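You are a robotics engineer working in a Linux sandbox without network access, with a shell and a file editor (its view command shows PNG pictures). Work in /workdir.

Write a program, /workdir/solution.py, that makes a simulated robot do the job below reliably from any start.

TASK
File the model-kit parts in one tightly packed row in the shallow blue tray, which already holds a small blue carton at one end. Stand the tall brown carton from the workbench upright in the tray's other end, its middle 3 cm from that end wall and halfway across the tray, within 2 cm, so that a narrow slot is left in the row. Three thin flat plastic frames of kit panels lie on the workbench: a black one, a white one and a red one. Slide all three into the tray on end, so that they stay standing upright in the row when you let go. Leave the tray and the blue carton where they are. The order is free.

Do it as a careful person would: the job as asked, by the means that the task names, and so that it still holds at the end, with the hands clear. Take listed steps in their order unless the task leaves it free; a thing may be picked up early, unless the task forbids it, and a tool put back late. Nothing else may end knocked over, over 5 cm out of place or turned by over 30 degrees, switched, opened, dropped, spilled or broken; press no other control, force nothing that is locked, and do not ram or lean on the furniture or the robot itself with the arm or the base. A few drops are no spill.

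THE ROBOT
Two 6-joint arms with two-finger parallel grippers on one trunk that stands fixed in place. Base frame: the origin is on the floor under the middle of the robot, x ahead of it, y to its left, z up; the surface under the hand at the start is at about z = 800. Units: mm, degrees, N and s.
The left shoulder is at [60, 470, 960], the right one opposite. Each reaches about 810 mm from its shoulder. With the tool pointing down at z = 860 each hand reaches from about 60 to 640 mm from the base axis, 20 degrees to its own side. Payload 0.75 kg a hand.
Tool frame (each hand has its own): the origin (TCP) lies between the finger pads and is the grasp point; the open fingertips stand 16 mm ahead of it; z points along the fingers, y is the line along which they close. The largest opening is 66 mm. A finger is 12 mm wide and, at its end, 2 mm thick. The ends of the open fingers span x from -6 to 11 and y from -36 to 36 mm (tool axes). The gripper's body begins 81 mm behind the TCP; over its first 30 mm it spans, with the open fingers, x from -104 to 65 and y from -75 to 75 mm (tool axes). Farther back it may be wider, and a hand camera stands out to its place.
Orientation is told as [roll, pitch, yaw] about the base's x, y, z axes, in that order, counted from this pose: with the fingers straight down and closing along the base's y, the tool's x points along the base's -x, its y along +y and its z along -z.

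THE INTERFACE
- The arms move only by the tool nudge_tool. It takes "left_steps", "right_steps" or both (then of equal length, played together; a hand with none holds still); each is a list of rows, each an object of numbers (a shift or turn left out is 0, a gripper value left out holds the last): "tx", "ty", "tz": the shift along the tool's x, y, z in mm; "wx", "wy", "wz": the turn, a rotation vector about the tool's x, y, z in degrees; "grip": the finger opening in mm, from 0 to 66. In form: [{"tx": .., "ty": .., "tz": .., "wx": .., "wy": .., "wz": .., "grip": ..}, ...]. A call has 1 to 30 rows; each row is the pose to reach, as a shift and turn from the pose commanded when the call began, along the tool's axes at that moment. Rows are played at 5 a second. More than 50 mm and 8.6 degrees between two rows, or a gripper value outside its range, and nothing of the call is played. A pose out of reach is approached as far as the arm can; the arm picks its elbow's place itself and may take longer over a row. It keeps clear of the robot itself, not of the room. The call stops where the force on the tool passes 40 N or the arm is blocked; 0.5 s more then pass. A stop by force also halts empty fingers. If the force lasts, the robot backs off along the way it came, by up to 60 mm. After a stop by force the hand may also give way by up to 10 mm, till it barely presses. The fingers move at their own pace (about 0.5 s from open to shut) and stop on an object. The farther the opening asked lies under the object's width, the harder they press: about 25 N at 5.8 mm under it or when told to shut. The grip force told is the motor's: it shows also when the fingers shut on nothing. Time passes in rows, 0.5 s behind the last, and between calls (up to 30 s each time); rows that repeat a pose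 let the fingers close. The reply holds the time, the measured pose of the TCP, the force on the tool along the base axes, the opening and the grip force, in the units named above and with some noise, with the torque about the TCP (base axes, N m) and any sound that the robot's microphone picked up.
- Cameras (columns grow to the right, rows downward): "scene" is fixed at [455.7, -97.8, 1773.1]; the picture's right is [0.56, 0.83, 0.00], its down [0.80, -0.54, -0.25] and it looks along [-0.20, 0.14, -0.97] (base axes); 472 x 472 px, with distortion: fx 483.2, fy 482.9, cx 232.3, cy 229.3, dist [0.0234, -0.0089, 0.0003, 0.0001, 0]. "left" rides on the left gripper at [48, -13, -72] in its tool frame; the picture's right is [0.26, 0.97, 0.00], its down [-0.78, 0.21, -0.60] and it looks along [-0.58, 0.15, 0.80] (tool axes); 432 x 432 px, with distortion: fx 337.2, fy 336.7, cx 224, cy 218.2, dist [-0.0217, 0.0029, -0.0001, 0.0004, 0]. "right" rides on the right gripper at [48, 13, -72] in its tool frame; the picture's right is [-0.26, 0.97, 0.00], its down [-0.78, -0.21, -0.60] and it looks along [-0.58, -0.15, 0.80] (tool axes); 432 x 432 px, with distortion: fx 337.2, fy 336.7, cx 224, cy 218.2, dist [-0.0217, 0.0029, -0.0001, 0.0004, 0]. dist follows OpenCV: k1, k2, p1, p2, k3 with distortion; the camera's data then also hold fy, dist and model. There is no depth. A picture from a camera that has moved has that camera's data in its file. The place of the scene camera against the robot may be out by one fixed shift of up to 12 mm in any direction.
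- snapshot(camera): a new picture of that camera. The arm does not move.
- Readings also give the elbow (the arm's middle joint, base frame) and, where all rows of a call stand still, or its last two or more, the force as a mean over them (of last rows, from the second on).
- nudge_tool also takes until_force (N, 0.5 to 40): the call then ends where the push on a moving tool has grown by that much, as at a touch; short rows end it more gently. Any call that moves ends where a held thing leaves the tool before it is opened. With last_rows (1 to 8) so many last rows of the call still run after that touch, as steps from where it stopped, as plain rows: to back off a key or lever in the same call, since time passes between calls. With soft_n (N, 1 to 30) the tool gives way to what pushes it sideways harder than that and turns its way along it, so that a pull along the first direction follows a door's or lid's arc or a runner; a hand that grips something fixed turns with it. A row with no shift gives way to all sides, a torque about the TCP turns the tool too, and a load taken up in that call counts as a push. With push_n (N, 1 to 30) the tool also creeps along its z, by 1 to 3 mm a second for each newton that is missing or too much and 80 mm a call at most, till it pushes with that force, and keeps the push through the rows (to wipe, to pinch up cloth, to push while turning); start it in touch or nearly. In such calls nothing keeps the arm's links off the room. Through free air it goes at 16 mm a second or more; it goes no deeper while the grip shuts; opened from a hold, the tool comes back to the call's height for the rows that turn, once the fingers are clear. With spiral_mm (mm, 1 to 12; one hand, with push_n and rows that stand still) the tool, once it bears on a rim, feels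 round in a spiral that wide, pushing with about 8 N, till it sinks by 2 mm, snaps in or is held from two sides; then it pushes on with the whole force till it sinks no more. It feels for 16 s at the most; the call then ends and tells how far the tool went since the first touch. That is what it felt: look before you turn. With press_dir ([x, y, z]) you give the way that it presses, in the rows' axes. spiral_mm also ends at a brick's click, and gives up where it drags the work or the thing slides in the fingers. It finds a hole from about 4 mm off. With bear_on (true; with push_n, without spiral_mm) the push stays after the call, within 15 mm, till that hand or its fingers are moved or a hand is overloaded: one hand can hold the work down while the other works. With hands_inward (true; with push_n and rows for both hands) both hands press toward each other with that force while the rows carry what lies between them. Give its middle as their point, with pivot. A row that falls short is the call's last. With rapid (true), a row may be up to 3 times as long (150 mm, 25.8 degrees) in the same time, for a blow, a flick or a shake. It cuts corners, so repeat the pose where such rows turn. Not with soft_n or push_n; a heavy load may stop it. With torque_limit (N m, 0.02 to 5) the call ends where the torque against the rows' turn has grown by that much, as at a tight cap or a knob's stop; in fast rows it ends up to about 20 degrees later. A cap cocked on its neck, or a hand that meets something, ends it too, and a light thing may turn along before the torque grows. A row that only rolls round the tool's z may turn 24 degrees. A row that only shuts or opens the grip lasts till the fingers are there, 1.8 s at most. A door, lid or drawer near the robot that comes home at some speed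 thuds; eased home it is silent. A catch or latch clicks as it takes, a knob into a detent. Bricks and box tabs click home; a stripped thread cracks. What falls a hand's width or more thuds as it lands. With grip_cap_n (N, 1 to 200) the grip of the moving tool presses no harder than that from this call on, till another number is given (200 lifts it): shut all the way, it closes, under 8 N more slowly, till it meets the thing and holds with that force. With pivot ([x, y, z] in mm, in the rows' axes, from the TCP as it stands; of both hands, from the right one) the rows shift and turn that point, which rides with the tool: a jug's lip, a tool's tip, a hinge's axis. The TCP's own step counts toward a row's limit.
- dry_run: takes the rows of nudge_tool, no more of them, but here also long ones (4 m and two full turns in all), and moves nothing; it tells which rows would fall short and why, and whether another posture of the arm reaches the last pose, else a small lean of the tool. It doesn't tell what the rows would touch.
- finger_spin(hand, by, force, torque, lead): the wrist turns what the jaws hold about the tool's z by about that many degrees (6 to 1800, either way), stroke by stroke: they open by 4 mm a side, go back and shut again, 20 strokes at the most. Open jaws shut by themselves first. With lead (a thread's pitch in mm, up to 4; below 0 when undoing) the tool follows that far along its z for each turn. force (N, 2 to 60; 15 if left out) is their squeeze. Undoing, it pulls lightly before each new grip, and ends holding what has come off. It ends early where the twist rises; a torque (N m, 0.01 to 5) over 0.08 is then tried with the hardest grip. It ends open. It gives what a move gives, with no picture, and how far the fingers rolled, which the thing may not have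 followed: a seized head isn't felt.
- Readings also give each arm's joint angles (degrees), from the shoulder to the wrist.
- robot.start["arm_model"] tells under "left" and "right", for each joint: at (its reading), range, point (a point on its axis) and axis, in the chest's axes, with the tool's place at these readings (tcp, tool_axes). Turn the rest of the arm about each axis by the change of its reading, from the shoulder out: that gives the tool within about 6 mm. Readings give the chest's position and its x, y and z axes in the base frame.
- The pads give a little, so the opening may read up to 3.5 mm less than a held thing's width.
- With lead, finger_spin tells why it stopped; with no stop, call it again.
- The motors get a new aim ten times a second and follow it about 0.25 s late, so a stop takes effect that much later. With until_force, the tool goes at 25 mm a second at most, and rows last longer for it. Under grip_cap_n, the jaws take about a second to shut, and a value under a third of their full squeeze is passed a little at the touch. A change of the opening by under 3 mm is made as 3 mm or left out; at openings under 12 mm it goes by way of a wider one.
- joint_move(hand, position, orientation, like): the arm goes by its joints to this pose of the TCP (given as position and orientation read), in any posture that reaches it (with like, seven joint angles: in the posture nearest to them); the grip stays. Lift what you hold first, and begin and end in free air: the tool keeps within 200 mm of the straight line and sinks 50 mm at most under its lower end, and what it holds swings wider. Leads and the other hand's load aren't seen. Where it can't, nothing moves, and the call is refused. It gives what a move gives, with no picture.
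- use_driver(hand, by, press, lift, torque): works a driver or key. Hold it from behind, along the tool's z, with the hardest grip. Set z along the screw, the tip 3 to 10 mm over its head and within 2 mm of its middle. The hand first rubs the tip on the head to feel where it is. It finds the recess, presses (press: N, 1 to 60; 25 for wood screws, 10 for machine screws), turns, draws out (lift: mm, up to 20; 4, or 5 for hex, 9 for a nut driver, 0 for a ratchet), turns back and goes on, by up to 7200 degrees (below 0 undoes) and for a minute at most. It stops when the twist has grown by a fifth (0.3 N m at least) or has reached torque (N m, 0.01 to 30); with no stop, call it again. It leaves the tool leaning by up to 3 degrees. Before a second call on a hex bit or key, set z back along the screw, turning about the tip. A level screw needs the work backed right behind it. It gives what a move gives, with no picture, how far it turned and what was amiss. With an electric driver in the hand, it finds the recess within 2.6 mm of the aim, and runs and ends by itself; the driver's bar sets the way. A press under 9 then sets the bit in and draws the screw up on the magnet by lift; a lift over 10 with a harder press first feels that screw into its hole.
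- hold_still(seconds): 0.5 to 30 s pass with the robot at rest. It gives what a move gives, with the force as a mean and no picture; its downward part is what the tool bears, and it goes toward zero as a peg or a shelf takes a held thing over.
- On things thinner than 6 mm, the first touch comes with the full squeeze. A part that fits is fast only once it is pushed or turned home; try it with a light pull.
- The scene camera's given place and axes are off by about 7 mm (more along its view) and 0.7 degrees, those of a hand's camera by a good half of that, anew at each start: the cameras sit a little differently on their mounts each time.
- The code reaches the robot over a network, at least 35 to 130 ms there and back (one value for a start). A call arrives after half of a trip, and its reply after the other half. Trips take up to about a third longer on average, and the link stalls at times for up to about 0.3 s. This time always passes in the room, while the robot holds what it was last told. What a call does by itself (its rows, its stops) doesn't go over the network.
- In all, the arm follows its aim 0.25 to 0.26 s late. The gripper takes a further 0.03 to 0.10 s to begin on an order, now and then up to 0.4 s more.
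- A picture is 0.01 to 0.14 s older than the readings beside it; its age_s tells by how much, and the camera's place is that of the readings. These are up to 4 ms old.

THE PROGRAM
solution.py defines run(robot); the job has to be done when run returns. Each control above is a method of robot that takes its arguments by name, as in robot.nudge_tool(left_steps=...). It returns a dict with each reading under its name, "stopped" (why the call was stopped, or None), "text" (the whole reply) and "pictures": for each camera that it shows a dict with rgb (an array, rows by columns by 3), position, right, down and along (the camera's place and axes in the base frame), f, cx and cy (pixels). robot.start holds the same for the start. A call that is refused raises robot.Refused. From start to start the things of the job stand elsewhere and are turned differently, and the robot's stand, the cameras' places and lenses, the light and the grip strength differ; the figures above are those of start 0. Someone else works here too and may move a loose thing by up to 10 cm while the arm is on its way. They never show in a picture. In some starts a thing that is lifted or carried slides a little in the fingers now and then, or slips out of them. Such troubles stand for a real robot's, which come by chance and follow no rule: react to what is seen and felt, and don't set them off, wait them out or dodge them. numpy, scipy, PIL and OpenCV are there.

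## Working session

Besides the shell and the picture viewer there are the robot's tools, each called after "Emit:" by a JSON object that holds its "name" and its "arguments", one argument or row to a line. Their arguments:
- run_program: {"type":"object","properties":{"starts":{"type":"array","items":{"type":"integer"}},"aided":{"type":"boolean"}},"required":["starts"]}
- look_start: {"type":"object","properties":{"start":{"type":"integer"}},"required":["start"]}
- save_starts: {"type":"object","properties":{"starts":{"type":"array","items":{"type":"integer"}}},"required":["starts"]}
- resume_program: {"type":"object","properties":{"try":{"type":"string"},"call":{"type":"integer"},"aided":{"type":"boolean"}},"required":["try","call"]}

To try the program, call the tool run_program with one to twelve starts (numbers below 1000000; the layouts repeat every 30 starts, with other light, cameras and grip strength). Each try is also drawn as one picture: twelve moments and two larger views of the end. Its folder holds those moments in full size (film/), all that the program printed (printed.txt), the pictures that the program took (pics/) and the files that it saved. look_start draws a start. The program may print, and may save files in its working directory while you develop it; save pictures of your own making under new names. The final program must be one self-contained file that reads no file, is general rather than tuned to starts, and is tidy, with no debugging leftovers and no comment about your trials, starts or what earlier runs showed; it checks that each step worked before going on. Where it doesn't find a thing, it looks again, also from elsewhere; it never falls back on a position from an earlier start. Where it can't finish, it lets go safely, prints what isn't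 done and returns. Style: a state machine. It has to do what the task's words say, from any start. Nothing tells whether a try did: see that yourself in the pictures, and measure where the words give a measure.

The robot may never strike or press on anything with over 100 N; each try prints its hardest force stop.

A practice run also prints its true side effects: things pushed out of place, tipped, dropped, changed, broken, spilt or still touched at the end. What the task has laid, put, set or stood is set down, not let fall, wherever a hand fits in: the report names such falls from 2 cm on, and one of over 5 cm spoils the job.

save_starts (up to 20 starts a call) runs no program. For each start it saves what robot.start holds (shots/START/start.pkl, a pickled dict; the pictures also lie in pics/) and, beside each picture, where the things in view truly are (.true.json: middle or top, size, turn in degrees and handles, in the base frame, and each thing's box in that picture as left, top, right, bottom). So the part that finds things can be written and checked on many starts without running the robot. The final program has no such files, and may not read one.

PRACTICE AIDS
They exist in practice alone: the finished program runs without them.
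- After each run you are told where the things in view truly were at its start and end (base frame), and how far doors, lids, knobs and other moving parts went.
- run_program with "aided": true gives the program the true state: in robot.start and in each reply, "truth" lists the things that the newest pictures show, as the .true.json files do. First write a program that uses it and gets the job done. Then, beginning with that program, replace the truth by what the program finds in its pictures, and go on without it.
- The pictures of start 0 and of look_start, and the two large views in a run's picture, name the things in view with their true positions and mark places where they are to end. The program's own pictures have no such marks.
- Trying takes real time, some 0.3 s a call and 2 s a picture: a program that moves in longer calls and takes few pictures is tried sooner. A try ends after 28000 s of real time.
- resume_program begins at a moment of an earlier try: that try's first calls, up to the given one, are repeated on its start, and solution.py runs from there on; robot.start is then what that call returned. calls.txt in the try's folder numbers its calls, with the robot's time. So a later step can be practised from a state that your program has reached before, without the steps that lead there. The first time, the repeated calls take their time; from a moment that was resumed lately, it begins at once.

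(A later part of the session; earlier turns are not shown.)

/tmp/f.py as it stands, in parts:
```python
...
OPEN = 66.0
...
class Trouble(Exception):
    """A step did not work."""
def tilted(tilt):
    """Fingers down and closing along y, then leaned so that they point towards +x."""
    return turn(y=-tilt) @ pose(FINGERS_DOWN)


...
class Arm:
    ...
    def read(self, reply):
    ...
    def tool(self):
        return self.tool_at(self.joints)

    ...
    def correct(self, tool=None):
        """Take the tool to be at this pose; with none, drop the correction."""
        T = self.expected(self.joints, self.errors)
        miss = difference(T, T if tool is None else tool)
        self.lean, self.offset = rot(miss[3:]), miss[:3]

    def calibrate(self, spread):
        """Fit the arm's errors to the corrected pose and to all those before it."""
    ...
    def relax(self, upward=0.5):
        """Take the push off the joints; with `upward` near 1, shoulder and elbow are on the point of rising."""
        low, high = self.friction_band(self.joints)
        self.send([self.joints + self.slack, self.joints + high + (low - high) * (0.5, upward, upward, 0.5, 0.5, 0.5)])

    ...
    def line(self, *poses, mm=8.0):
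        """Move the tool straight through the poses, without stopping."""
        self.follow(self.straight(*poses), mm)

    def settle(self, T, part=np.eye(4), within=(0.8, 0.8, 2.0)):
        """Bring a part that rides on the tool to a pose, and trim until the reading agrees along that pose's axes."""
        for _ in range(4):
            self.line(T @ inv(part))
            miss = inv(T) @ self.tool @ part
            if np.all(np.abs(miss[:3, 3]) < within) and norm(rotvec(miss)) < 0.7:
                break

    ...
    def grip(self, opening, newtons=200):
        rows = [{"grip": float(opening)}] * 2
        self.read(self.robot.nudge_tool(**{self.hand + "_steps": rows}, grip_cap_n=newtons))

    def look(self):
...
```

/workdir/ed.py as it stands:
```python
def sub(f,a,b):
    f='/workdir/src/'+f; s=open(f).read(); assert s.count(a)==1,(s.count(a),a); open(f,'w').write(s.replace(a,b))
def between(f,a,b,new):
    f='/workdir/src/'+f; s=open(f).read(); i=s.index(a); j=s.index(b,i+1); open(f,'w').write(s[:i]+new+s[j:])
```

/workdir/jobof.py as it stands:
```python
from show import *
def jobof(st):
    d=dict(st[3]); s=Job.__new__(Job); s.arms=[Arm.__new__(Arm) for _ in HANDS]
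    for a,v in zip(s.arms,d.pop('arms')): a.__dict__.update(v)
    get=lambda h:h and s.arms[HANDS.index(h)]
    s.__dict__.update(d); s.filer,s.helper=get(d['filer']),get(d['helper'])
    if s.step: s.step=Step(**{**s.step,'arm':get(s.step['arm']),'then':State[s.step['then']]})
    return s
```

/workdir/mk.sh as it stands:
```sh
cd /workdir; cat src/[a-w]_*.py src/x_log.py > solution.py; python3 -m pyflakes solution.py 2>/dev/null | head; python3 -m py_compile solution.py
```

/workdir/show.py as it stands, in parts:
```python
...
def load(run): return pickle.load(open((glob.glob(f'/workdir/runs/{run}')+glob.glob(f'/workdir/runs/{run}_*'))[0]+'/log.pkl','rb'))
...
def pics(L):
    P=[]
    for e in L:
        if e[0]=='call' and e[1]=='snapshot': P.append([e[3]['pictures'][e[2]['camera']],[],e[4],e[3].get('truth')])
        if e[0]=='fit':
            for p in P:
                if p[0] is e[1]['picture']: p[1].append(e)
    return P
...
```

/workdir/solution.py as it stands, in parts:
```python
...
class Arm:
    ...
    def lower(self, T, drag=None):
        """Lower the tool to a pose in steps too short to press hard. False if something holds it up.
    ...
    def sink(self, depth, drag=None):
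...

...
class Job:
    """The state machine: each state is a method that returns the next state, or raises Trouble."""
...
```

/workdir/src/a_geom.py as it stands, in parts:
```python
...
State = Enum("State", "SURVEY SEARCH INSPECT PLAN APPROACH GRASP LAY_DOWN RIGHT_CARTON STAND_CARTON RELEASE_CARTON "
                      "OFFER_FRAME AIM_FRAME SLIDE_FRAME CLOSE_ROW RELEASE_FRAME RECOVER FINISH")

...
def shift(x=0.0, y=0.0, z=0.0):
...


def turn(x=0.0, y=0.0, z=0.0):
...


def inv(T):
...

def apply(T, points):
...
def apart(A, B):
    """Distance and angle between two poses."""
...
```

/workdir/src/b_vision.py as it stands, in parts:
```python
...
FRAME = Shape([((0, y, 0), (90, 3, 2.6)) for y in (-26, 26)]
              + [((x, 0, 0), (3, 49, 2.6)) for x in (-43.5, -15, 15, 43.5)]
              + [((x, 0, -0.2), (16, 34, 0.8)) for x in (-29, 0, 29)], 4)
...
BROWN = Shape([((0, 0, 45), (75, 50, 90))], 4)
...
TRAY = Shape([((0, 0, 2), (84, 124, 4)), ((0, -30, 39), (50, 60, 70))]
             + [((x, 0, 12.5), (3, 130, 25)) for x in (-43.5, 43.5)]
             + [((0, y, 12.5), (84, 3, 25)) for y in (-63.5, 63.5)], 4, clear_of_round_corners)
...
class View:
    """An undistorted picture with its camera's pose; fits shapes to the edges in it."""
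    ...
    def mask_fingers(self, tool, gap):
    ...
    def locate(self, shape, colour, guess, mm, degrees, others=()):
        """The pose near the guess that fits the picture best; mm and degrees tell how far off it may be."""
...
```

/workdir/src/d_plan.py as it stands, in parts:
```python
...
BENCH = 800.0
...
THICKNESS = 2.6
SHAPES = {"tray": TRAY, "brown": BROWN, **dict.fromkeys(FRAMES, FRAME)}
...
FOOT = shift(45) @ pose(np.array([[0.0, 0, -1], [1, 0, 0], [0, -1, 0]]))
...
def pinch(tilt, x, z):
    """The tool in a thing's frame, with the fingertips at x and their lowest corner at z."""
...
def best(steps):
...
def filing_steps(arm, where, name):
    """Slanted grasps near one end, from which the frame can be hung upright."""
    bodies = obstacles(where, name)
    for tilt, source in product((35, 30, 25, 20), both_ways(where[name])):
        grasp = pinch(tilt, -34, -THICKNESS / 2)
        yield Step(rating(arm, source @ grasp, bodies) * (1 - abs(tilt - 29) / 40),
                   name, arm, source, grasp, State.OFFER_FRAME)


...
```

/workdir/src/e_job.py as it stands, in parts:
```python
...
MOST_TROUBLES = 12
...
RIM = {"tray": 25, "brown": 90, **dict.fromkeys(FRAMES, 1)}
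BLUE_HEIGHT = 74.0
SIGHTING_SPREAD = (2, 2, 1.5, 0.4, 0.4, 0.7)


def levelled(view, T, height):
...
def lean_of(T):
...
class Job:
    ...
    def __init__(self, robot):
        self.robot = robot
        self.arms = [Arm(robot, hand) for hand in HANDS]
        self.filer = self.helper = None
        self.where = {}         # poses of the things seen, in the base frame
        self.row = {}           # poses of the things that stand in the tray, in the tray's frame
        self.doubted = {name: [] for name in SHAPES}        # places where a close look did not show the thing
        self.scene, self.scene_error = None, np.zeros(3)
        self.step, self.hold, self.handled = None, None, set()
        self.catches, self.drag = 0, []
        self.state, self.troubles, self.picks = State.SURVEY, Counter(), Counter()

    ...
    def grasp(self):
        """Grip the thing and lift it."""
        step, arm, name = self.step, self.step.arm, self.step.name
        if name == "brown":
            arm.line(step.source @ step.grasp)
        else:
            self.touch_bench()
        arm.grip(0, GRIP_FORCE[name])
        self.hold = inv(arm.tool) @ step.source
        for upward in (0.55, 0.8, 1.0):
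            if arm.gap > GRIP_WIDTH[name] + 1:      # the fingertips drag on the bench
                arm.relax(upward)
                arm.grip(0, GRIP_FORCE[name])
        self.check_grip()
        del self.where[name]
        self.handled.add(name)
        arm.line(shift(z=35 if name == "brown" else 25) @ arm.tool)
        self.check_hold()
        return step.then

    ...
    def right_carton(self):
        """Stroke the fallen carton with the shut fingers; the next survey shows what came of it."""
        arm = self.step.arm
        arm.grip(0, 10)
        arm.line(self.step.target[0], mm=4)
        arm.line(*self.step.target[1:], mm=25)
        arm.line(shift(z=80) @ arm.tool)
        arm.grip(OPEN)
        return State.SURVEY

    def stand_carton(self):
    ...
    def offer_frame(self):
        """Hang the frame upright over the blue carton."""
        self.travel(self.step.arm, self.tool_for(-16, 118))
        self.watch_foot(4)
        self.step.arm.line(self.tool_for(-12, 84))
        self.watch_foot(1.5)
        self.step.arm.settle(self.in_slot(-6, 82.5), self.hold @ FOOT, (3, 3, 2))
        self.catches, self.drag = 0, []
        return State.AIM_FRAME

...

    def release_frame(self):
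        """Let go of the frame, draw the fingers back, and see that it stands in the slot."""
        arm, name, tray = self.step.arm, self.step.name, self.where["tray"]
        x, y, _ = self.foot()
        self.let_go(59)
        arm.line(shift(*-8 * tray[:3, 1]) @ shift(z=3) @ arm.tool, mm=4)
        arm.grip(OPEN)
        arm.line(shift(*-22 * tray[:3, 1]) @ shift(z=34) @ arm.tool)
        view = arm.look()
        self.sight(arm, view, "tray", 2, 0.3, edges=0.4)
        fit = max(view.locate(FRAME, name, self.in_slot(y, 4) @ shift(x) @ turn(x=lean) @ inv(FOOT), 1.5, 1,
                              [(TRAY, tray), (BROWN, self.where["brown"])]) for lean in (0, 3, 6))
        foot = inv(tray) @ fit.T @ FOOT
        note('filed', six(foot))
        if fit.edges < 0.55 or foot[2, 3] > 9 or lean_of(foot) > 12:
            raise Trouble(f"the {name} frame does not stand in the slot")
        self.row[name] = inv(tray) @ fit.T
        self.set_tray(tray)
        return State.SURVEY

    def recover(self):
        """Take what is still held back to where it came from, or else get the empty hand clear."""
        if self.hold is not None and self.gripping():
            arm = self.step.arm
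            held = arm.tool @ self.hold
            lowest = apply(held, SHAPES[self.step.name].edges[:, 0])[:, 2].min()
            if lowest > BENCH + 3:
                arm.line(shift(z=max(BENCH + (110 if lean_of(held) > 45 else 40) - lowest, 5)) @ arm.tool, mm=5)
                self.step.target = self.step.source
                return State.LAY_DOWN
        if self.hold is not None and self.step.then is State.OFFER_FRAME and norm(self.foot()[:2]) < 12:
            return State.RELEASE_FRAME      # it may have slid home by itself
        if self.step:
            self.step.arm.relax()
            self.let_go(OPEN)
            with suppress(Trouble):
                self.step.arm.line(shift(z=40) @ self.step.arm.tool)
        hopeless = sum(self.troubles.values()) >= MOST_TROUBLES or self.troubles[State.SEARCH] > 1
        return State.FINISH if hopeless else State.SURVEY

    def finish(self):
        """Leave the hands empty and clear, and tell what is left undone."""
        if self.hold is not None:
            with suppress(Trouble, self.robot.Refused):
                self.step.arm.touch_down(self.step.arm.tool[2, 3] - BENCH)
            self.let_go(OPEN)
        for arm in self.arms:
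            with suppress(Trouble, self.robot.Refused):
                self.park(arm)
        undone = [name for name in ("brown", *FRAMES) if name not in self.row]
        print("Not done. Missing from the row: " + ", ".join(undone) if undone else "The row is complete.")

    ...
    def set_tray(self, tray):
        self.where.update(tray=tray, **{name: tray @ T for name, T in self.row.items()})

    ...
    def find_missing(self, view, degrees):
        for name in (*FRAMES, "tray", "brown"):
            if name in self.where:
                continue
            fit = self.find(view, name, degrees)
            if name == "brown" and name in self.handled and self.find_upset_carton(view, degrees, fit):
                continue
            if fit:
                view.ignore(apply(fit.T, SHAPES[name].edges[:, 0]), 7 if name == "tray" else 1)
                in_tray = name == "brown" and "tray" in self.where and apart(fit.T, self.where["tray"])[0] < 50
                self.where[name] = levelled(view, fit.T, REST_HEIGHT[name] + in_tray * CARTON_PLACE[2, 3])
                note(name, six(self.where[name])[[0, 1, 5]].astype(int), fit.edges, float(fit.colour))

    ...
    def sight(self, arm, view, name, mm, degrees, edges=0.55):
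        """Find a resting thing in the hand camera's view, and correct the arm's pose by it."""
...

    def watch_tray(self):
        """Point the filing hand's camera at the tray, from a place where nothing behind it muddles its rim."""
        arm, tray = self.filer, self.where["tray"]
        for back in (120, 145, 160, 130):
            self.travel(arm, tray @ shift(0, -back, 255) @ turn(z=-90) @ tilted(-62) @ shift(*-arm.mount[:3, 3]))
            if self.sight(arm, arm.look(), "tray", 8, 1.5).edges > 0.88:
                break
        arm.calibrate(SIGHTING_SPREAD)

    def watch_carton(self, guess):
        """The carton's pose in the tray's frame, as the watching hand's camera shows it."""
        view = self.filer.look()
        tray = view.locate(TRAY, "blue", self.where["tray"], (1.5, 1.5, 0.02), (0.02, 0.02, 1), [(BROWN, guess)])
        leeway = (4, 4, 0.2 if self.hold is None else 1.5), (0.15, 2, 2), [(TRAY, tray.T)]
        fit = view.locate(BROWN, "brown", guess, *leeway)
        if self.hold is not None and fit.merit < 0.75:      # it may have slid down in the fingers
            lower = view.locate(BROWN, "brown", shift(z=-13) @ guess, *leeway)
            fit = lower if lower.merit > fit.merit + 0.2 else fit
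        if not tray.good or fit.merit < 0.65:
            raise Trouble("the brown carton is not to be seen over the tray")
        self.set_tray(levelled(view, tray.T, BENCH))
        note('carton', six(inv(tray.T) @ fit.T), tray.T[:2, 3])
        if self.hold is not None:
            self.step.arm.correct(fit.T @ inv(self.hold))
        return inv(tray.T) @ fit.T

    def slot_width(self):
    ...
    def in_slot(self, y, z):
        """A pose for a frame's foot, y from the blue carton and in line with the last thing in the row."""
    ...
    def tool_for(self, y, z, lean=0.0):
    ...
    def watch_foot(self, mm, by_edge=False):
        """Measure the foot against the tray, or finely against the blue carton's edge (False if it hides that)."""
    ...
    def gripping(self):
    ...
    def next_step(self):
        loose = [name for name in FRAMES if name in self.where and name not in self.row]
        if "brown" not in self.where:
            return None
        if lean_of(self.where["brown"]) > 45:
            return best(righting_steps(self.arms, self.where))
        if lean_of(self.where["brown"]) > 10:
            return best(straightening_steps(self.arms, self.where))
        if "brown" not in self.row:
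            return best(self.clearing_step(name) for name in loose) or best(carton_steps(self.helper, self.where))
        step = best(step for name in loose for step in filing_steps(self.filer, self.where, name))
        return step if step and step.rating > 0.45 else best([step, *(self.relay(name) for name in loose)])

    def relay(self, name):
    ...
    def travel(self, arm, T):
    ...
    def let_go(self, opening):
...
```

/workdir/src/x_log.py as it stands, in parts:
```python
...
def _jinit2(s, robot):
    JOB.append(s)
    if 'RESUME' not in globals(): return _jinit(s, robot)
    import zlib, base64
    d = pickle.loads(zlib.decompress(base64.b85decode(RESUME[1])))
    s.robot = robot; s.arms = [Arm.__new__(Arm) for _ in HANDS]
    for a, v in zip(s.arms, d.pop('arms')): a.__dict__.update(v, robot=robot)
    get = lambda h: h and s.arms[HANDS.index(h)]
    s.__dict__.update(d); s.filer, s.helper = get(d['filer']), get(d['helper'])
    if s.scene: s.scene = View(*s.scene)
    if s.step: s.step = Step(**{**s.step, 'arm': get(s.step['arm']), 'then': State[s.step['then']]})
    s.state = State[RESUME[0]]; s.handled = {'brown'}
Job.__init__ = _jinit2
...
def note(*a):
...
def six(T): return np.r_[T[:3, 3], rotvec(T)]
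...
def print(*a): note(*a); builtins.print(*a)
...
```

```bash
cd /workdir && cat > /tmp/e.py <<'E'
from ed import *
sub('a_geom.py','RELEASE_FRAME RECOVER FINISH','RELEASE_FRAME CHECK_ROW RECOVER FINISH')
between('e_job.py','    def release_frame(self):','    def finish(self):','''    def release_frame(self):
        """Let go of the frame and draw the fingers back."""
        arm, back = self.step.arm, -self.where["tray"][:3, 1]
        self.let_go(59)
        arm.line(shift(*8 * back) @ shift(z=3) @ arm.tool, mm=4)
        arm.grip(OPEN)
        arm.line(shift(*22 * back) @ shift(z=34) @ arm.tool)
        return State.CHECK_ROW

    def check_row(self):
        """See that the frame stands in the slot. One that is stuck or rests on a carton has to be taken again."""
        name, tray, self.step = self.step.name, self.where["tray"], None
        self.strays.pop(name, None)
        for back in WATCHING_DISTANCES:
            fit = self.find_over_tray(self.look_at_tray(back)[0], name)
            if fit.good:
                foot = inv(tray) @ fit.T @ FOOT
                note('filed', six(foot), fit.edges, float(fit.colour))
                (self.row if foot[2, 3] < 9 and lean_of(foot) < 12 else self.strays)[name] = inv(tray) @ fit.T
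                self.set_tray(tray)
                break
        if name not in self.row:
            raise Trouble(f"the {name} frame does not stand in the slot")
        return State.SURVEY

    def recover(self):
        """Take what is still held back to the bench, or else get the empty hand clear."""
        step = self.step
        if self.hold is not None and self.gripping():
            held = step.arm.tool @ self.hold
            height = apply(held, SHAPES[step.name].edges[:, 0])[:, 2].min() - BENCH
            if height > 3:
                step.arm.line(shift(z=max((110 if lean_of(held) > 45 else 40) - height, 5)) @ step.arm.tool, mm=5)
                step.target = self.origin.get(step.name, step.source)
                return State.LAY_DOWN
        if step and step.then is State.OFFER_FRAME and apart(step.arm.tool, self.in_slot(0, 130))[0] < 90:
            return State.RELEASE_FRAME
        if step:
            step.arm.relax()
            self.let_go(OPEN)
            with suppress(Trouble):
                step.arm.line(shift(z=40) @ step.arm.tool)
        hopeless = sum(self.troubles.values()) >= MOST_TROUBLES or self.troubles[State.SEARCH] > 1
        return State.FINISH if hopeless else State.CHECK_ROW if step and step.name in self.strays else State.SURVEY

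''')
between('e_job.py','    def watch_tray(self):','    def watch_carton(','''    def look_at_tray(self, back):
        """The filing hand's view along the row from that far back, and how well the tray fits it."""
        arm, tray = self.filer, self.where["tray"]
        self.travel(arm, tray @ shift(0, -back, 255) @ turn(z=-90) @ tilted(-62) @ shift(*-arm.mount[:3, 3]))
        view = arm.look()
        return view, self.sight(arm, view, "tray", 8, 1.5, edges=0.4)

    def watch_tray(self):
        """Point the filing hand's camera at the tray, from a place where nothing behind it muddles its rim."""
        for back in WATCHING_DISTANCES:
            if self.look_at_tray(back)[1].edges > 0.88:
                break
        self.filer.calibrate(SIGHTING_SPREAD)

    def find_over_tray(self, view, name):
        """A frame's best fit in the slot or on a carton. Its bars repeat, so of like fits the higher one counts."""
        feet = ([self.in_slot(self.slot_width() - 2.5, z) for z in range(4, 75, 8)]
                + [self.in_slot(y, BLUE_HEIGHT) for y in (-17, -10, -3)]
                + [self.in_slot(y, BROWN_HEIGHT + THICKNESS / 2) @ turn(x=-90) for y in (-28, -20, -12)])
        cartons = [(TRAY, self.where["tray"]), (BROWN, self.where["brown"])]
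        return max((view.locate(FRAME, name, foot @ inv(FOOT), 2, 1, cartons) for foot in feet),
                   key=lambda fit: fit.merit + 0.003 * (fit.T[2, 3] - BENCH) * fit.good)

''')
sub('e_job.py','BLUE_HEIGHT = 74.0\n','BLUE_HEIGHT = 74.0\nBROWN_HEIGHT = 94.0\nWATCHING_DISTANCES = (120, 145, 160, 130)\n')
sub('e_job.py','''        self.doubted = {name''','''        self.strays = {}        # the same for frames that are stuck in the slot or rest on a carton
        self.origin = {}        # where each thing was last taken from the bench
        self.doubted = {name''')
sub('e_job.py','self.step, self.hold, self.handled = None, None, set()','self.step = self.hold = None        # the present pick and place, and the held thing\'s pose in the tool frame')
sub('e_job.py','''        self.handled.add(name)
''','''        if self.strays.pop(name, None) is None:
            self.origin[name] = step.source
''')
sub('e_job.py','name in self.handled','name in self.origin')
sub('e_job.py','''for name, T in self.row.items()})''','''for name, T in (self.row | self.strays).items()})''')
sub('e_job.py','''        self.travel(self.step.arm, self.tool_for(-16, 118))
        self.watch_foot(4)
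        self.step.arm.line(self.tool_for(-12, 84))
        self.watch_foot(1.5)
        self.step.arm.settle(''','''        arm = self.step.arm
        if lean_of(self.step.source) > 45:      # it was stuck in the slot
            arm.line(shift(z=110 - self.foot()[2]) @ arm.tool, mm=5)
        self.travel(arm, self.tool_for(-16, 118))
        self.watch_foot(4)
        arm.line(self.tool_for(-12, 84))
        self.watch_foot(1.5)
        arm.settle(''')
sub('e_job.py','''        step = best(step for name in loose for step in filing_steps(self.filer, self.where, name))
        return step if step and step.rating > 0.45 else best([step, *(self.relay(name) for name in loose)])
''','''        step = best(step for name in self.strays or loose for step in filing_steps(self.filer, self.where, name))
        if self.strays or step and step.rating > 0.45:
            return step
        return best([step, *(self.relay(name) for name in loose)])
''')
sub('d_plan.py','''        grasp = pinch(tilt, -34, -THICKNESS / 2)
        yield''','''        grasp = pinch(tilt, -34 if source[2, 3] < BENCH + 10 else -40, -THICKNESS / 2)
        yield''')
sub('x_log.py',"; s.handled = {'brown'}","; s.__dict__.setdefault('strays', {}); s.__dict__.setdefault('origin', {})")
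E
PYTHONPATH=. python3 /tmp/e.py; sh mk.sh; head -20 dev.py
cat > t_stray.py <<'E'
from jobof import *
import os,time
for r in sorted(glob.glob('runs/035_*')):
    L=load(os.path.basename(r)); P=pics(L); st=[e for e in L if e[0]=='state' and e[1]=='OFFER_FRAME'][-1]
    j=jobof(st); a=j.filer; j.hold=None; name=j.step.name
    p,_,n,tr=P[-3]
    a.read([e for e in L if e[0]=='call' and e[4]==n-1][0][3]); a.correct()
    v=View(p,a.tool@a.mount); v.mask_fingers(a.tool,a.gap)
    f=j.sight(a,v,'tray',8,1.5,edges=0.4); t=time.time()
    g=j.find_over_tray(v,name)
    print(r,name,round(f.edges,2),round(g.edges,2),round(g.colour,2),np.round(six(inv(j.where['tray'])@g.T@FOOT),1),round(time.time()-t))
E
python3 t_stray.py
```

```text
import pickle, json, glob, time, sys
for f in sorted(glob.glob('/workdir/src/[a-z]_*.py')):
    if not f.split('/')[-1].startswith(('x_','z_')): exec(compile(open(f).read(),f,'exec'))
from mont import mont
np.set_printoptions(precision=1,suppress=True,linewidth=200)
def rpose(r,h): return pose(Rotation.from_euler('xyz', r[h+'_orientation'], degrees=True).as_matrix() @ FINGERS_DOWN, r[h+'_position'])
def draw(v,bodies,sc=1.5,label=''):
    im=cv2.resize(np.uint8(np.clip(v.rgb,0,255)),None,fx=sc,fy=sc,interpolation=cv2.INTER_CUBIC)
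    for i,(sh,T) in enumerate(bodies):
        p,n,s,o=v.visible_edges(sh,T,[b for j,b in enumerate(bodies) if j!=i])
        for q,w in zip(v.project(apply(T,p)),o):
            cv2.circle(im,tuple(np.int32(((q+.5)*sc-.5)*16)),12,(0,255,0) if w>.5 else (255,0,255),-1,cv2.LINE_AA,4)
    cv2.putText(im,label,(4,16),0,.5,(0,0,0),3); cv2.putText(im,label,(4,16),0,.5,(255,255,255),1)
    return im
def true_poses(things):
    out={}
    things=[t for t in things if 'centre' in t]
    for t in things:
        c=t['centre']
        if 'ballast' in t['name']: out['brown']=shift(c[0],c[1],c[2]-45)@turn(z=t['yaw'])
runs/035_start0 black 0.88 0.88 0.91 [  0.9 -21.1  94.  -90.4  -0.1   0.1] 10
runs/035_start1 black 0.93 0.45 0.82 [4.8 4.7 0.8 0.1 0.5 0.1] 10
runs/035_start20 black 0.91 0.88 0.84 [  2.6 -16.1  94.2 -91.9   0.    0.1] 10
runs/035_start23 black 0.89 0.88 0.92 [  3.9 -21.6  95.6 -89.8   0.   -0.2] 11
runs/035_start24 black 0.95 0.45 0.86 [5.7 4.8 0.9 0.9 0.4 0.1] 10
runs/035_start27 black 0.91 0.94 0.9 [  1.  -14.4  93.6 -91.6   0.3  -0.2] 10
runs/035_start4 black 0.92 0.45 0.64 [ 1.1  4.8  1.7  0.5 -0.1 -0. ] 10
runs/035_start7 red 0.91 0.96 0.98 [  3.2 -15.3  94.3 -90.9   0.2  -0.2] 9
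runs/035_start8 black 0.89 0.51 0.82 [ 4.1  4.8  1.7  0.8  0.5 -0. ] 10
runs/035_start9 black 0.86 0.87 0.98 [  0.2 -11.9  72.6  -3.   -0.   -0.2] 10
```

```bash
cd /workdir && cat > hook_fdrop.py <<'E'
DONE = []; _of0 = Job.offer_frame; _sl0 = Job.slide_frame; _cr0 = Job.close_row
def _case(s): return DROPS[int(abs(sum(s.robot.start['left_position']) + sum(s.robot.start['right_position'])) * 10) % len(DROPS)]
def _of(self):
    arm = self.step.arm; k, y, z = _case(self)
    if DONE or len(self.row) != k or y is None: return _of0(self)
    DONE.append(1); print('forced drop at', k, y, z, self.step.name)
    self.travel(arm, self.tool_for(-16, 118)); self.watch_foot(4)
    arm.settle(self.in_slot(y, z), self.hold @ FOOT, (3, 1.5, 2))
    arm.grip(58); arm.grip(0 if z > 80 else 62, 10); raise Trouble('dropped')
def _sl(self):
    arm = self.step.arm; k, y, z = _case(self)
    if DONE or len(self.row) != k or y is not None: return _sl0(self)
    DONE.append(1); print('forced drop in slot', k, z, self.step.name)
    arm.sink(self.foot()[2] - 71, self.drag); arm.lower(self.tool_for(2.8, z), self.drag)
    arm.grip(58); arm.grip(0, 10); raise Trouble('dropped')
def _cr(self):
    if _case(self)[1] is not None or len(self.row) != 2: return _cr0(self)
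    self.step.arm.line(self.tool_for(2.5, 5.5, lean=-2), mm=2); return State.RELEASE_FRAME
Job.offer_frame = _of; Job.slide_frame = _sl; Job.close_row = _cr
DROPS = [(2, -16, 118), (3, None, 55), (2, -10, 76), (3, -9, 83), (1, -4, 82.5), (3, None, 40)]
E
sh mk.sh; cat hook_fdrop.py >> solution.py
```

```text
(no output)
```

Emit:
{"name": "run_program", "arguments": {
  "starts": [0,1,4,7,8,9,20,23],
  "aided": true
}}

```text
start 0: the program ran to its end; ended at 561 s after 384 calls; force stops 0; side effects: none; picture: runs/036_start0/film.png
truly, at the start (base frame, mm): box of model ballast middle [413.0, 262.0, 845.0], turned 0.0 degrees; sprue of kit panels middle [405.0, -192.0, 801.0], turned 55.0 degrees; helping-hands stand middle [650.0, 86.0, 851.0], turned -91.0 degrees; sprue of kit panels middle [274.0, 143.0, 801.0], turned -66.0 degrees; sprue of kit panels middle [328.0, 344.0, 801.0], turned -77.0 degrees; box of model diodes middle [400.0, -30.0, 839.0], turned -90.0 degrees; parts tray middle [400.0, 0.0, 812.0], turned -90.0 degrees; notched model roof middle [570.0, 350.0, 810.0], turned -84.0 degrees; small craft mat middle [554.0, -72.0, 803.0], turned -90.0 degrees; magnifier middle [569.0, 85.0, 856.0], turned to -0.2 degrees (shut -5.0, open 95.0); spare clamp pin middle [629.0, 169.0, 851.0], turned to -0.0 degrees (shut -50.0, open 50.0); spare-clamp wing nut middle [639.0, 169.0, 863.0], turned to -0.0 degrees (shut -180.0, open 90.0); clip wing nut middle [647.0, 37.0, 895.0], turned to 0.0 degrees (shut -180.0, open 90.0); stand cross bar middle [650.0, 97.0, 876.0], turned to -0.0 degrees (shut -60.0, open 60.0); model entrance steps middle [530.0, 510.0, 806.0], turned -86.0 degrees; clip arm middle [664.0,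 26.0, 921.0], turned to -0.0 degrees (shut -60.0, open 60.0)
truly, at the end (base frame, mm): box of model ballast middle [403.0, 35.0, 849.0], turned 0.0 degrees; sprue of kit panels middle [402.0, 8.0, 849.0], turned 180.0 degrees; helping-hands stand middle [650.0, 86.0, 851.0], turned -91.0 degrees; sprue of kit panels middle [403.0, 4.0, 849.0], turned 180.0 degrees; sprue of kit panels middle [403.0, 1.0, 849.0], turned 180.0 degrees; model wall panel middle [410.0, -700.0, 801.0], turned -90.0 degrees; sponge middle [290.0, -780.0, 816.0]; model entrance steps middle [530.0, 510.0, 806.0], turned -86.0 degrees; wire spool middle [609.0, -679.0, 815.0], turned 60.0 degrees; model platform panel middle [410.0, -860.0, 801.0], turned -90.0 degrees; art brush middle [500.0, -820.0, 805.0], turned -92.0 degrees; notched model roof middle [570.0, 350.0, 810.0], turned -84.0 degrees; art brush middle [530.0, -820.0, 805.0], turned -87.0 degrees
truly, parts that move: magnifier turns from -5 (shut) to 95 (open) degrees: -0.2 at the start, -0.2 to -0.2 on the way, -0.2 at the end; spare clamp pin turns from -50 (shut) to 50 (open) degrees: -0 at the start, -0 to -0 on the way, -0 at the end; spare-clamp wing nut turns from -180 (shut) to 90 (open) degrees: -0 at the start, -0 to -0 on the way, -0 at the end; clip wing nut turns from -180 (shut) to 90 (open) degrees: 0 at the start, 0 to 0 on the way, 0 at the end; stand cross bar turns from -60 (shut) to 60 (open) degrees: -0 at the start, -0 to -0 on the way, -0 at the end; clip arm turns from -60 (shut) to 60 (open) degrees: -0 at the start, -0 to -0 on the way, -0 at the end; crocodile clip turns from 0 (shut) to 26 (open) degrees: -0.1 at the start, -0.1 to -0.1 on the way, -0.1 at the end; bar wing nut turns from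 -180 (shut) to 90 (open) degrees: -0 at the start, -0 to -0 on the way, -0 at the end
forced drop at 2 -16 118 white
OFFER_FRAME: the white frame sits badly in the fingers
CHECK_ROW: the white frame does not stand in the slot
The row is complete.

start 1: the program ran to its end; ended at 621 s after 419 calls; force stops 0; side effects: none; picture: runs/036_start1/film.png
truly, at the start (base frame, mm): box of model ballast middle [528.0, 209.0, 845.0], turned 0.0 degrees; parts tray top [450.0, 0.0, 804.0], turned -90.0 degrees; sprue of kit panels middle [320.0, -224.0, 801.0], turned 13.0 degrees; helping-hands stand middle [700.0, 86.0, 851.0], turned -92.0 degrees; sprue of kit panels middle [359.0, 147.0, 801.0], turned 8.0 degrees; sprue of kit panels middle [354.0, 378.0, 801.0], turned 172.0 degrees; box of model diodes middle [450.0, -30.0, 839.0], turned -90.0 degrees; parts tray middle [450.0, 0.0, 812.0], turned -90.0 degrees; notched model roof middle [620.0, 350.0, 810.0], turned -84.0 degrees; small craft mat middle [604.0, -72.0, 803.0], turned -90.0 degrees; model entrance steps middle [580.0, 510.0, 806.0], turned -86.0 degrees; magnifier middle [619.0, 84.0, 856.0], turned to -0.2 degrees (shut -5.0, open 95.0); green circuit board middle [675.0, 452.0, 801.0], turned -98.0 degrees; magnifier wing nut middle [676.0, 80.0, 886.0], turned to 0.0 degrees (shut -180.0, open 90.0); clip wing nut middle [697.0, 37.0, 895.0], turned to 0.0 degrees (shut -180.0, open 90.0); clip arm middle [714.0, 26.0, 921.0], turned to -0.0 degrees (shut -60.0, open 60.0)
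truly, at the end (base frame, mm): box of model ballast middle [452.0, 37.0, 849.0], turned 0.0 degrees; parts tray top [451.0, 0.0, 804.0], turned -90.0 degrees; sprue of kit panels middle [452.0, 10.0, 849.0], turned 180.0 degrees; helping-hands stand middle [700.0, 86.0, 851.0], turned -92.0 degrees; sprue of kit panels middle [450.0, 7.0, 849.0], turned 180.0 degrees; sprue of kit panels middle [450.0, 3.0, 849.0], turned -1.0 degrees; model wall panel middle [460.0, -700.0, 801.0], turned -90.0 degrees; sponge middle [340.0, -780.0, 816.0]; model entrance steps middle [580.0, 510.0, 806.0], turned -86.0 degrees; wire spool middle [580.0, 766.0, 815.0], turned 10.0 degrees; model platform panel middle [460.0, -860.0, 801.0], turned -90.0 degrees; cotton rag middle [403.0, 878.0, 801.0], its own corners [[296.0, 975.0, 801.0], [304.0, 777.0, 801.0], [503.0, 785.0, 801.0], [495.0, 982.0, 801.0]], 100% lying open
truly, parts that move: magnifier turns from -5 (shut) to 95 (open) degrees: -0.2 at the start, -0.2 to -0.2 on the way, -0.2 at the end; magnifier wing nut turns from -180 (shut) to 90 (open) degrees: 0 at the start, 0 to 0 on the way, 0 at the end; clip wing nut turns from -180 (shut) to 90 (open) degrees: 0 at the start, 0 to 0 on the way, 0 at the end; clip arm turns from -60 (shut) to 60 (open) degrees: -0 at the start, -0 to -0 on the way, -0 at the end; stand cross bar turns from -60 (shut) to 60 (open) degrees: -0 at the start, -0 to -0 on the way, -0 at the end; crocodile clip turns from 0 (shut) to 26 (open) degrees: -0.1 at the start, -0.1 to -0.1 on the way, -0.1 at the end; pliers handle turns from 0 (shut) to 50 (open) degrees: 34 at the start, 34 to 34 on the way, 34 at the end; spare clamp pin turns from -50 (shut) to 50 (open) degrees: -0 at the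 start, -0 to -0 on the way, -0 at the end
APPROACH: the right camera does not show the black one where it was
forced drop at 2 -10 76 white
OFFER_FRAME: dropped
CHECK_ROW: the white frame does not stand in the slot
The row is complete.

start 4: the program ran to its end; ended at 591 s after 382 calls; force stops 0; side effects: none; picture: runs/036_start4/film.png
truly, at the start (base frame, mm): box of model ballast middle [420.0, 276.0, 845.0], turned 0.0 degrees; parts tray top [400.0, 0.0, 804.0], turned -90.0 degrees; sprue of kit panels middle [296.0, -27.0, 801.0], turned -173.0 degrees; helping-hands stand middle [650.0, 86.0, 851.0], turned -92.0 degrees; sprue of kit panels middle [282.0, 238.0, 801.0], turned 158.0 degrees; sprue of kit panels middle [294.0, 361.0, 801.0], turned 135.0 degrees; box of model diodes middle [400.0, -30.0, 839.0], turned -90.0 degrees; parts tray middle [400.0, 0.0, 812.0], turned -90.0 degrees; magnifier middle [569.0, 84.0, 856.0], turned to -0.2 degrees (shut -5.0, open 95.0); small craft mat middle [554.0, -72.0, 803.0], turned -90.0 degrees; magnifier wing nut middle [626.0, 80.0, 886.0], turned to 0.0 degrees (shut -180.0, open 90.0); clip wing nut middle [647.0, 37.0, 895.0], turned to 0.0 degrees (shut -180.0, open 90.0); clip arm middle [664.0, 26.0, 921.0], turned to -0.0 degrees (shut -60.0, open 60.0); wired light strip middle [676.0, 18.0, 947.0], turned -97.0 degrees; crocodile clip middle [674.0, 23.0, 927.0], turned to -0.1 degrees (shut 0.0, open 26.0); blue strip lead middle [654.0, -38.0, 846.0]
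truly, at the end (base frame, mm): box of model ballast middle [403.0, 35.0, 849.0], turned 0.0 degrees; sprue of kit panels middle [401.0, 8.0, 849.0], turned 180.0 degrees; helping-hands stand middle [650.0, 86.0, 851.0], turned -92.0 degrees; sprue of kit panels middle [401.0, 4.0, 849.0], turned 1.0 degrees; sprue of kit panels middle [409.0, 0.0, 849.0], turned 0.0 degrees; model wall panel middle [410.0, -700.0, 801.0], turned -90.0 degrees; sponge middle [290.0, -780.0, 816.0]; model entrance steps middle [530.0, 510.0, 806.0], turned -86.0 degrees; wire spool middle [609.0, -679.0, 815.0], turned 60.0 degrees; model platform panel middle [410.0, -860.0, 801.0], turned -90.0 degrees; art brush middle [500.0, -820.0, 805.0], turned -92.0 degrees; art brush middle [530.0, -820.0, 805.0], turned -87.0 degrees
truly, parts that move: magnifier turns from -5 (shut) to 95 (open) degrees: -0.2 at the start, -0.2 to -0.2 on the way, -0.2 at the end; magnifier wing nut turns from -180 (shut) to 90 (open) degrees: 0 at the start, 0 to 0 on the way, 0 at the end; clip wing nut turns from -180 (shut) to 90 (open) degrees: 0 at the start, 0 to 0 on the way, 0 at the end; clip arm turns from -60 (shut) to 60 (open) degrees: -0 at the start, -0 to -0 on the way, -0 at the end; crocodile clip turns from 0 (shut) to 26 (open) degrees: -0.1 at the start, -0.1 to -0.1 on the way, -0.1 at the end; pliers handle turns from 0 (shut) to 50 (open) degrees: 34 at the start, 34 to 34 on the way, 34 at the end; spare-clamp wing nut turns from -180 (shut) to 90 (open) degrees: -0 at the start, -0 to -0 on the way, -0 at the end; stand cross bar turns from -60 (shut) to 60 (open) degrees: -0 at the start, -0 to -0 on the way, -0 at the end
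LAY_DOWN: stopped in row 4 (left hand): the held thing left the tool
GRASP: stopped in row 5 (right hand): the held thing left the tool
forced drop in slot 3 55 red
SLIDE_FRAME: dropped
The row is complete.

start 7: the program ran to its end; ended at 622 s after 406 calls; force stops 0; side effects: none; picture: runs/036_start7/film.png
truly, at the start (base frame, mm): box of model ballast middle [416.0, 204.0, 845.0], turned 0.0 degrees; parts tray top [500.0, -50.0, 804.0], turned -90.0 degrees; sprue of kit panels middle [445.0, -188.0, 801.0], turned -121.0 degrees; helping-hands stand middle [750.0, 36.0, 851.0], turned -91.0 degrees; sprue of kit panels middle [397.0, 7.0, 801.0], turned 6.0 degrees; sprue of kit panels middle [334.0, 144.0, 801.0], turned -5.0 degrees; box of model diodes middle [500.0, -80.0, 839.0], turned -90.0 degrees; parts tray middle [500.0, -50.0, 812.0], turned -90.0 degrees; magnifier middle [669.0, 35.0, 856.0], turned to -0.2 degrees (shut -5.0, open 95.0); notched model roof middle [670.0, 300.0, 810.0], turned -84.0 degrees; spare clamp pin middle [729.0, 119.0, 851.0], turned to -0.0 degrees (shut -50.0, open 50.0); spare-clamp wing nut middle [739.0, 119.0, 863.0], turned to -0.0 degrees (shut -180.0, open 90.0); magnifier wing nut middle [725.0, 31.0, 886.0], turned to 0.0 degrees (shut -180.0, open 90.0); stand cross bar middle [750.0, 47.0, 876.0], turned to -0.0 degrees (shut -60.0, open 60.0); model entrance steps middle [630.0, 460.0, 806.0], turned -86.0 degrees; bar wing nut middle [763.0, 54.0, 879.0], turned to -0.0 degrees (shut -180.0, open 90.0)
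truly, at the end (base frame, mm): box of model ballast middle [505.0, -14.0, 849.0], turned 0.0 degrees; sprue of kit panels middle [510.0, -44.0, 849.0], turned 1.0 degrees; helping-hands stand middle [750.0, 36.0, 851.0], turned -91.0 degrees; sprue of kit panels middle [504.0, -48.0, 849.0], turned 0.0 degrees; sprue of kit panels middle [506.0, -41.0, 849.0], turned -180.0 degrees; sponge middle [390.0, -830.0, 816.0]; model wall panel middle [510.0, -750.0, 801.0], turned -90.0 degrees; model entrance steps middle [630.0, 460.0, 806.0], turned -86.0 degrees
truly, parts that move: magnifier turns from -5 (shut) to 95 (open) degrees: -0.2 at the start, -0.2 to -0.2 on the way, -0.2 at the end; spare clamp pin turns from -50 (shut) to 50 (open) degrees: -0 at the start, -0 to -0 on the way, -0 at the end; spare-clamp wing nut turns from -180 (shut) to 90 (open) degrees: -0 at the start, -0 to -0 on the way, -0 at the end; magnifier wing nut turns from -180 (shut) to 90 (open) degrees: 0 at the start, 0 to 0 on the way, 0 at the end; stand cross bar turns from -60 (shut) to 60 (open) degrees: -0 at the start, -0 to -0 on the way, -0 at the end; bar wing nut turns from -180 (shut) to 90 (open) degrees: -0 at the start, -0 to -0 on the way, -0 at the end; clip wing nut turns from -180 (shut) to 90 (open) degrees: 0 at the start, 0 to 0 on the way, 0 at the end; clip arm turns from -60 (shut) to 60 (open) degrees: -0 at the start, -0 to -0 on the way, -0 at the end
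APPROACH: the left camera does not show the brown one where it was
forced drop at 3 -9 83 white
OFFER_FRAME: dropped
CHECK_ROW: the white frame does not stand in the slot
The row is complete.

start 8: the program ran to its end; ended at 734 s after 455 calls; force stops 0; side effects: none; picture: runs/036_start8/film.png
truly, at the start (base frame, mm): box of model ballast middle [420.0, 159.0, 845.0], turned 0.0 degrees; sprue of kit panels middle [407.0, -262.0, 801.0], turned 144.0 degrees; helping-hands stand middle [650.0, 36.0, 851.0], turned -91.0 degrees; sprue of kit panels middle [256.0, 149.0, 801.0], turned 42.0 degrees; sprue of kit panels middle [355.0, 237.0, 801.0], turned -21.0 degrees; box of model diodes middle [400.0, -80.0, 839.0], turned -90.0 degrees; parts tray middle [400.0, -50.0, 812.0], turned -90.0 degrees; small craft mat middle [554.0, -122.0, 803.0], turned -90.0 degrees; magnifier middle [569.0, 35.0, 856.0], turned to -0.2 degrees (shut -5.0, open 95.0); clip wing nut middle [647.0, -13.0, 895.0], turned to 0.0 degrees (shut -180.0, open 90.0); magnifier wing nut middle [625.0, 31.0, 886.0], turned to 0.0 degrees (shut -180.0, open 90.0); yellow strip lead middle [665.0, -151.0, 881.0]; clip arm middle [664.0, -24.0, 921.0], turned to -0.0 degrees (shut -60.0, open 60.0); wired light strip middle [676.0, -32.0, 947.0], turned -97.0 degrees; blue strip lead middle [654.0, -88.0, 846.0]; crocodile clip middle [674.0, -26.0, 927.0], turned to -0.1 degrees (shut 0.0, open 26.0)
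truly, at the end (base frame, mm): box of model ballast middle [403.0, -13.0, 849.0], turned 0.0 degrees; sprue of kit panels middle [402.0, -39.0, 849.0], turned 0.0 degrees; helping-hands stand middle [650.0, 36.0, 851.0], turned -91.0 degrees; sprue of kit panels middle [404.0, -43.0, 849.0], turned 0.0 degrees; sprue of kit panels middle [406.0, -47.0, 849.0], turned 179.0 degrees; model wall panel middle [410.0, -750.0, 801.0], turned -90.0 degrees; model entrance steps middle [530.0, 460.0, 806.0], turned -86.0 degrees; sponge middle [290.0, -830.0, 816.0]; wire spool middle [609.0, -729.0, 815.0], turned 60.0 degrees
truly, parts that move: magnifier turns from -5 (shut) to 95 (open) degrees: -0.2 at the start, -0.2 to -0.2 on the way, -0.2 at the end; clip wing nut turns from -180 (shut) to 90 (open) degrees: 0 at the start, 0 to 0 on the way, 0 at the end; magnifier wing nut turns from -180 (shut) to 90 (open) degrees: 0 at the start, 0 to 0 on the way, 0 at the end; clip arm turns from -60 (shut) to 60 (open) degrees: -0 at the start, -0 to -0 on the way, -0 at the end; crocodile clip turns from 0 (shut) to 26 (open) degrees: -0.1 at the start, -0.1 to -0.1 on the way, -0.1 at the end; spare clamp pin turns from -50 (shut) to 50 (open) degrees: -0 at the start, -0 to -0 on the way, -0 at the end; spare-clamp wing nut turns from -180 (shut) to 90 (open) degrees: -0 at the start, -0 to -0 on the way, -0 at the end; stand cross bar turns from -60 (shut) to 60 (open) degrees: -0 at the start, -0 to -0 on the way, -0 at the end
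STAND_CARTON: stopped in row 8 (left hand): the held thing left the tool
STAND_CARTON: stopped in row 3 (left hand): the held thing left the tool
forced drop in slot 3 55 red
SLIDE_FRAME: dropped
The row is complete.

start 9: the program ran to its end; ended at 647 s after 429 calls; force stops 0; side effects: none; picture: runs/036_start9/film.png
truly, at the start (base frame, mm): box of model ballast middle [459.0, 51.0, 845.0], turned 0.0 degrees; parts tray top [450.0, -100.0, 804.0], turned -90.0 degrees; sprue of kit panels middle [443.0, -300.0, 801.0], turned -132.0 degrees; helping-hands stand middle [700.0, -14.0, 851.0], turned -92.0 degrees; sprue of kit panels middle [357.0, 48.0, 801.0], turned 15.0 degrees; sprue of kit panels middle [400.0, 194.0, 801.0], turned 143.0 degrees; cotton rag middle [403.0, 778.0, 801.0], its own corners [[296.0, 875.0, 801.0], [304.0, 677.0, 801.0], [503.0, 685.0, 801.0], [495.0, 882.0, 801.0]], 100% lying open; wire spool middle [592.0, 730.0, 815.0], turned -90.0 degrees; wire spool middle [580.0, 666.0, 815.0], turned 10.0 degrees; wire spool middle [621.0, 801.0, 815.0], turned -40.0 degrees; box of model diodes middle [450.0, -130.0, 839.0], turned -90.0 degrees; parts tray middle [450.0, -100.0, 812.0], turned -90.0 degrees; soldering iron cord middle [701.0, 630.0, 805.0]; small craft mat middle [604.0, -172.0, 803.0], turned -90.0 degrees; magnifier middle [619.0, -16.0, 856.0], turned to -0.2 degrees (shut -5.0, open 95.0); fume fan switch middle [811.0, 720.0, 817.0], turned to -12.0 degrees (shut -12.0, open 12.0)
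truly, at the end (base frame, mm): box of model ballast middle [450.0, -63.0, 849.0], turned 0.0 degrees; sprue of kit panels middle [452.0, -89.0, 849.0], turned -1.0 degrees; helping-hands stand middle [700.0, -14.0, 851.0], turned -92.0 degrees; sprue of kit panels middle [451.0, -93.0, 849.0], turned -1.0 degrees; sprue of kit panels middle [451.0, -97.0, 849.0], turned -1.0 degrees; model wall panel middle [460.0, -800.0, 801.0], turned -90.0 degrees; sponge middle [340.0, -880.0, 816.0]; model entrance steps middle [580.0, 410.0, 806.0], turned -86.0 degrees
truly, parts that move: magnifier turns from -5 (shut) to 95 (open) degrees: -0.2 at the start, -0.2 to -0.2 on the way, -0.2 at the end; fume fan switch turns from -12 (shut) to 12 (open) degrees: -12 at the start, -12 to -12 on the way, -12 at the end; spare-clamp wing nut turns from -180 (shut) to 90 (open) degrees: -0 at the start, -0 to -0 on the way, -0 at the end; magnifier wing nut turns from -180 (shut) to 90 (open) degrees: 0 at the start, 0 to 0 on the way, 0 at the end; stand cross bar turns from -60 (shut) to 60 (open) degrees: -0 at the start, -0 to -0 on the way, -0 at the end; clip wing nut turns from -180 (shut) to 90 (open) degrees: 0 at the start, 0 to 0 on the way, 0 at the end; clip arm turns from -60 (shut) to 60 (open) degrees: -0 at the start, -0 to -0 on the way, -0 at the end; crocodile clip turns from 0 (shut) to 26 (open) degrees: -0.1 at the start, -0.1 to -0.1 on the way, -0.1 at the end
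STAND_CARTON: stopped in row 5 (left hand): the held thing left the tool
forced drop at 2 -10 76 white
OFFER_FRAME: dropped
CHECK_ROW: the white frame does not stand in the slot
The row is complete.

start 20: the program ran to its end; ended at 624 s after 418 calls; force stops 0; side effects: none; picture: runs/036_start20/film.png
truly, at the start (base frame, mm): box of model ballast middle [415.0, 83.0, 845.0], turned 0.0 degrees; sprue of kit panels middle [414.0, -204.0, 801.0], turned 64.0 degrees; helping-hands stand middle [650.0, 36.0, 851.0], turned -92.0 degrees; sprue of kit panels middle [285.0, 94.0, 801.0], turned 147.0 degrees; sprue of kit panels middle [348.0, 261.0, 801.0], turned 170.0 degrees; box of model diodes middle [400.0, -80.0, 839.0], turned -90.0 degrees; parts tray middle [400.0, -50.0, 812.0], turned -90.0 degrees; magnifier middle [569.0, 34.0, 856.0], turned to -0.2 degrees (shut -5.0, open 95.0); spare clamp pin middle [629.0, 119.0, 851.0], turned to -0.0 degrees (shut -50.0, open 50.0); spare-clamp wing nut middle [639.0, 119.0, 863.0], turned to -0.0 degrees (shut -180.0, open 90.0); notched model roof middle [570.0, 300.0, 810.0], turned -84.0 degrees; magnifier wing nut middle [625.0, 30.0, 886.0], turned to 0.0 degrees (shut -180.0, open 90.0); small craft mat middle [554.0, -122.0, 803.0], turned -90.0 degrees; stand cross bar middle [650.0, 47.0, 876.0], turned to -0.0 degrees (shut -60.0, open 60.0); bar wing nut middle [663.0, 54.0, 879.0], turned to -0.0 degrees (shut -180.0, open 90.0); clip wing nut middle [647.0, -13.0, 895.0], turned to 0.0 degrees (shut -180.0, open 90.0)
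truly, at the end (base frame, mm): box of model ballast middle [403.0, -13.0, 849.0], turned 0.0 degrees; sprue of kit panels middle [403.0, -40.0, 849.0], turned 180.0 degrees; helping-hands stand middle [650.0, 36.0, 851.0], turned -92.0 degrees; sprue of kit panels middle [403.0, -43.0, 849.0], turned 0.0 degrees; sprue of kit panels middle [404.0, -46.0, 849.0], turned 179.0 degrees; model wall panel middle [410.0, -750.0, 801.0], turned -90.0 degrees; model entrance steps middle [530.0, 460.0, 806.0], turned -86.0 degrees; sponge middle [290.0, -830.0, 816.0]; wire spool middle [608.0, -729.0, 815.0], turned 60.0 degrees
truly, parts that move: magnifier turns from -5 (shut) to 95 (open) degrees: -0.2 at the start, -0.2 to -0.2 on the way, -0.2 at the end; spare clamp pin turns from -50 (shut) to 50 (open) degrees: -0 at the start, -0 to -0 on the way, -0 at the end; spare-clamp wing nut turns from -180 (shut) to 90 (open) degrees: -0 at the start, -0 to -0 on the way, -0 at the end; magnifier wing nut turns from -180 (shut) to 90 (open) degrees: 0 at the start, 0 to 0 on the way, 0 at the end; stand cross bar turns from -60 (shut) to 60 (open) degrees: -0 at the start, -0 to -0 on the way, -0 at the end; bar wing nut turns from -180 (shut) to 90 (open) degrees: -0 at the start, -0 to -0 on the way, -0 at the end; clip wing nut turns from -180 (shut) to 90 (open) degrees: 0 at the start, 0 to 0 on the way, 0 at the end; clip arm turns from -60 (shut) to 60 (open) degrees: -0 at the start, -0 to -0 on the way, -0 at the end
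forced drop at 3 -9 83 red
OFFER_FRAME: dropped
CHECK_ROW: the red frame does not stand in the slot
The row is complete.

start 23: the program ran to its end; ended at 631 s after 424 calls; force stops 0; side effects: none; picture: runs/036_start23/film.png
truly, at the start (base frame, mm): box of model ballast middle [403.0, 198.0, 845.0], turned 0.0 degrees; parts tray top [400.0, -100.0, 804.0], turned -90.0 degrees; sprue of kit panels middle [376.0, -288.0, 801.0], turned -24.0 degrees; helping-hands stand middle [650.0, -14.0, 851.0], turned -91.0 degrees; sprue of kit panels middle [265.0, 72.0, 801.0], turned 104.0 degrees; sprue of kit panels middle [269.0, 237.0, 801.0], turned 94.0 degrees; box of model diodes middle [400.0, -130.0, 839.0], turned -90.0 degrees; parts tray middle [400.0, -100.0, 812.0], turned -90.0 degrees; small craft mat middle [554.0, -172.0, 803.0], turned -90.0 degrees; magnifier middle [569.0, -15.0, 856.0], turned to -0.2 degrees (shut -5.0, open 95.0); clip wing nut middle [647.0, -63.0, 895.0], turned to 0.0 degrees (shut -180.0, open 90.0); magnifier wing nut middle [625.0, -19.0, 886.0], turned to 0.0 degrees (shut -180.0, open 90.0); clip arm middle [664.0, -74.0, 921.0], turned to -0.0 degrees (shut -60.0, open 60.0); wired light strip middle [676.0, -82.0, 947.0], turned -97.0 degrees; crocodile clip middle [674.0, -76.0, 927.0], turned to -0.1 degrees (shut 0.0, open 26.0); notched model roof middle [570.0, 250.0, 810.0], turned -84.0 degrees
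truly, at the end (base frame, mm): box of model ballast middle [402.0, -61.0, 849.0], turned 0.0 degrees; sprue of kit panels middle [402.0, -87.0, 849.0], turned 180.0 degrees; helping-hands stand middle [650.0, -14.0, 851.0], turned -91.0 degrees; sprue of kit panels middle [403.0, -90.0, 849.0], turned 180.0 degrees; sprue of kit panels middle [401.0, -94.0, 849.0], turned 0.0 degrees; model wall panel middle [410.0, -800.0, 801.0], turned -90.0 degrees; model entrance steps middle [530.0, 410.0, 806.0], turned -86.0 degrees; sponge middle [290.0, -880.0, 816.0]
truly, parts that move: magnifier turns from -5 (shut) to 95 (open) degrees: -0.2 at the start, -0.2 to -0.2 on the way, -0.2 at the end; clip wing nut turns from -180 (shut) to 90 (open) degrees: 0 at the start, 0 to 0 on the way, 0 at the end; magnifier wing nut turns from -180 (shut) to 90 (open) degrees: 0 at the start, 0 to 0 on the way, 0 at the end; clip arm turns from -60 (shut) to 60 (open) degrees: -0 at the start, -0 to -0 on the way, -0 at the end; crocodile clip turns from 0 (shut) to 26 (open) degrees: -0.1 at the start, -0.1 to -0.1 on the way, -0.1 at the end; spare-clamp wing nut turns from -180 (shut) to 90 (open) degrees: -0 at the start, -0 to -0 on the way, -0 at the end; spare clamp pin turns from -50 (shut) to 50 (open) degrees: -0 at the start, -0 to -0 on the way, -0 at the end; stand cross bar turns from -60 (shut) to 60 (open) degrees: -0 at the start, -0 to -0 on the way, -0 at the end
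forced drop at 2 -16 118 white
OFFER_FRAME: dropped
CHECK_ROW: the white frame does not stand in the slot
The row is complete.
```

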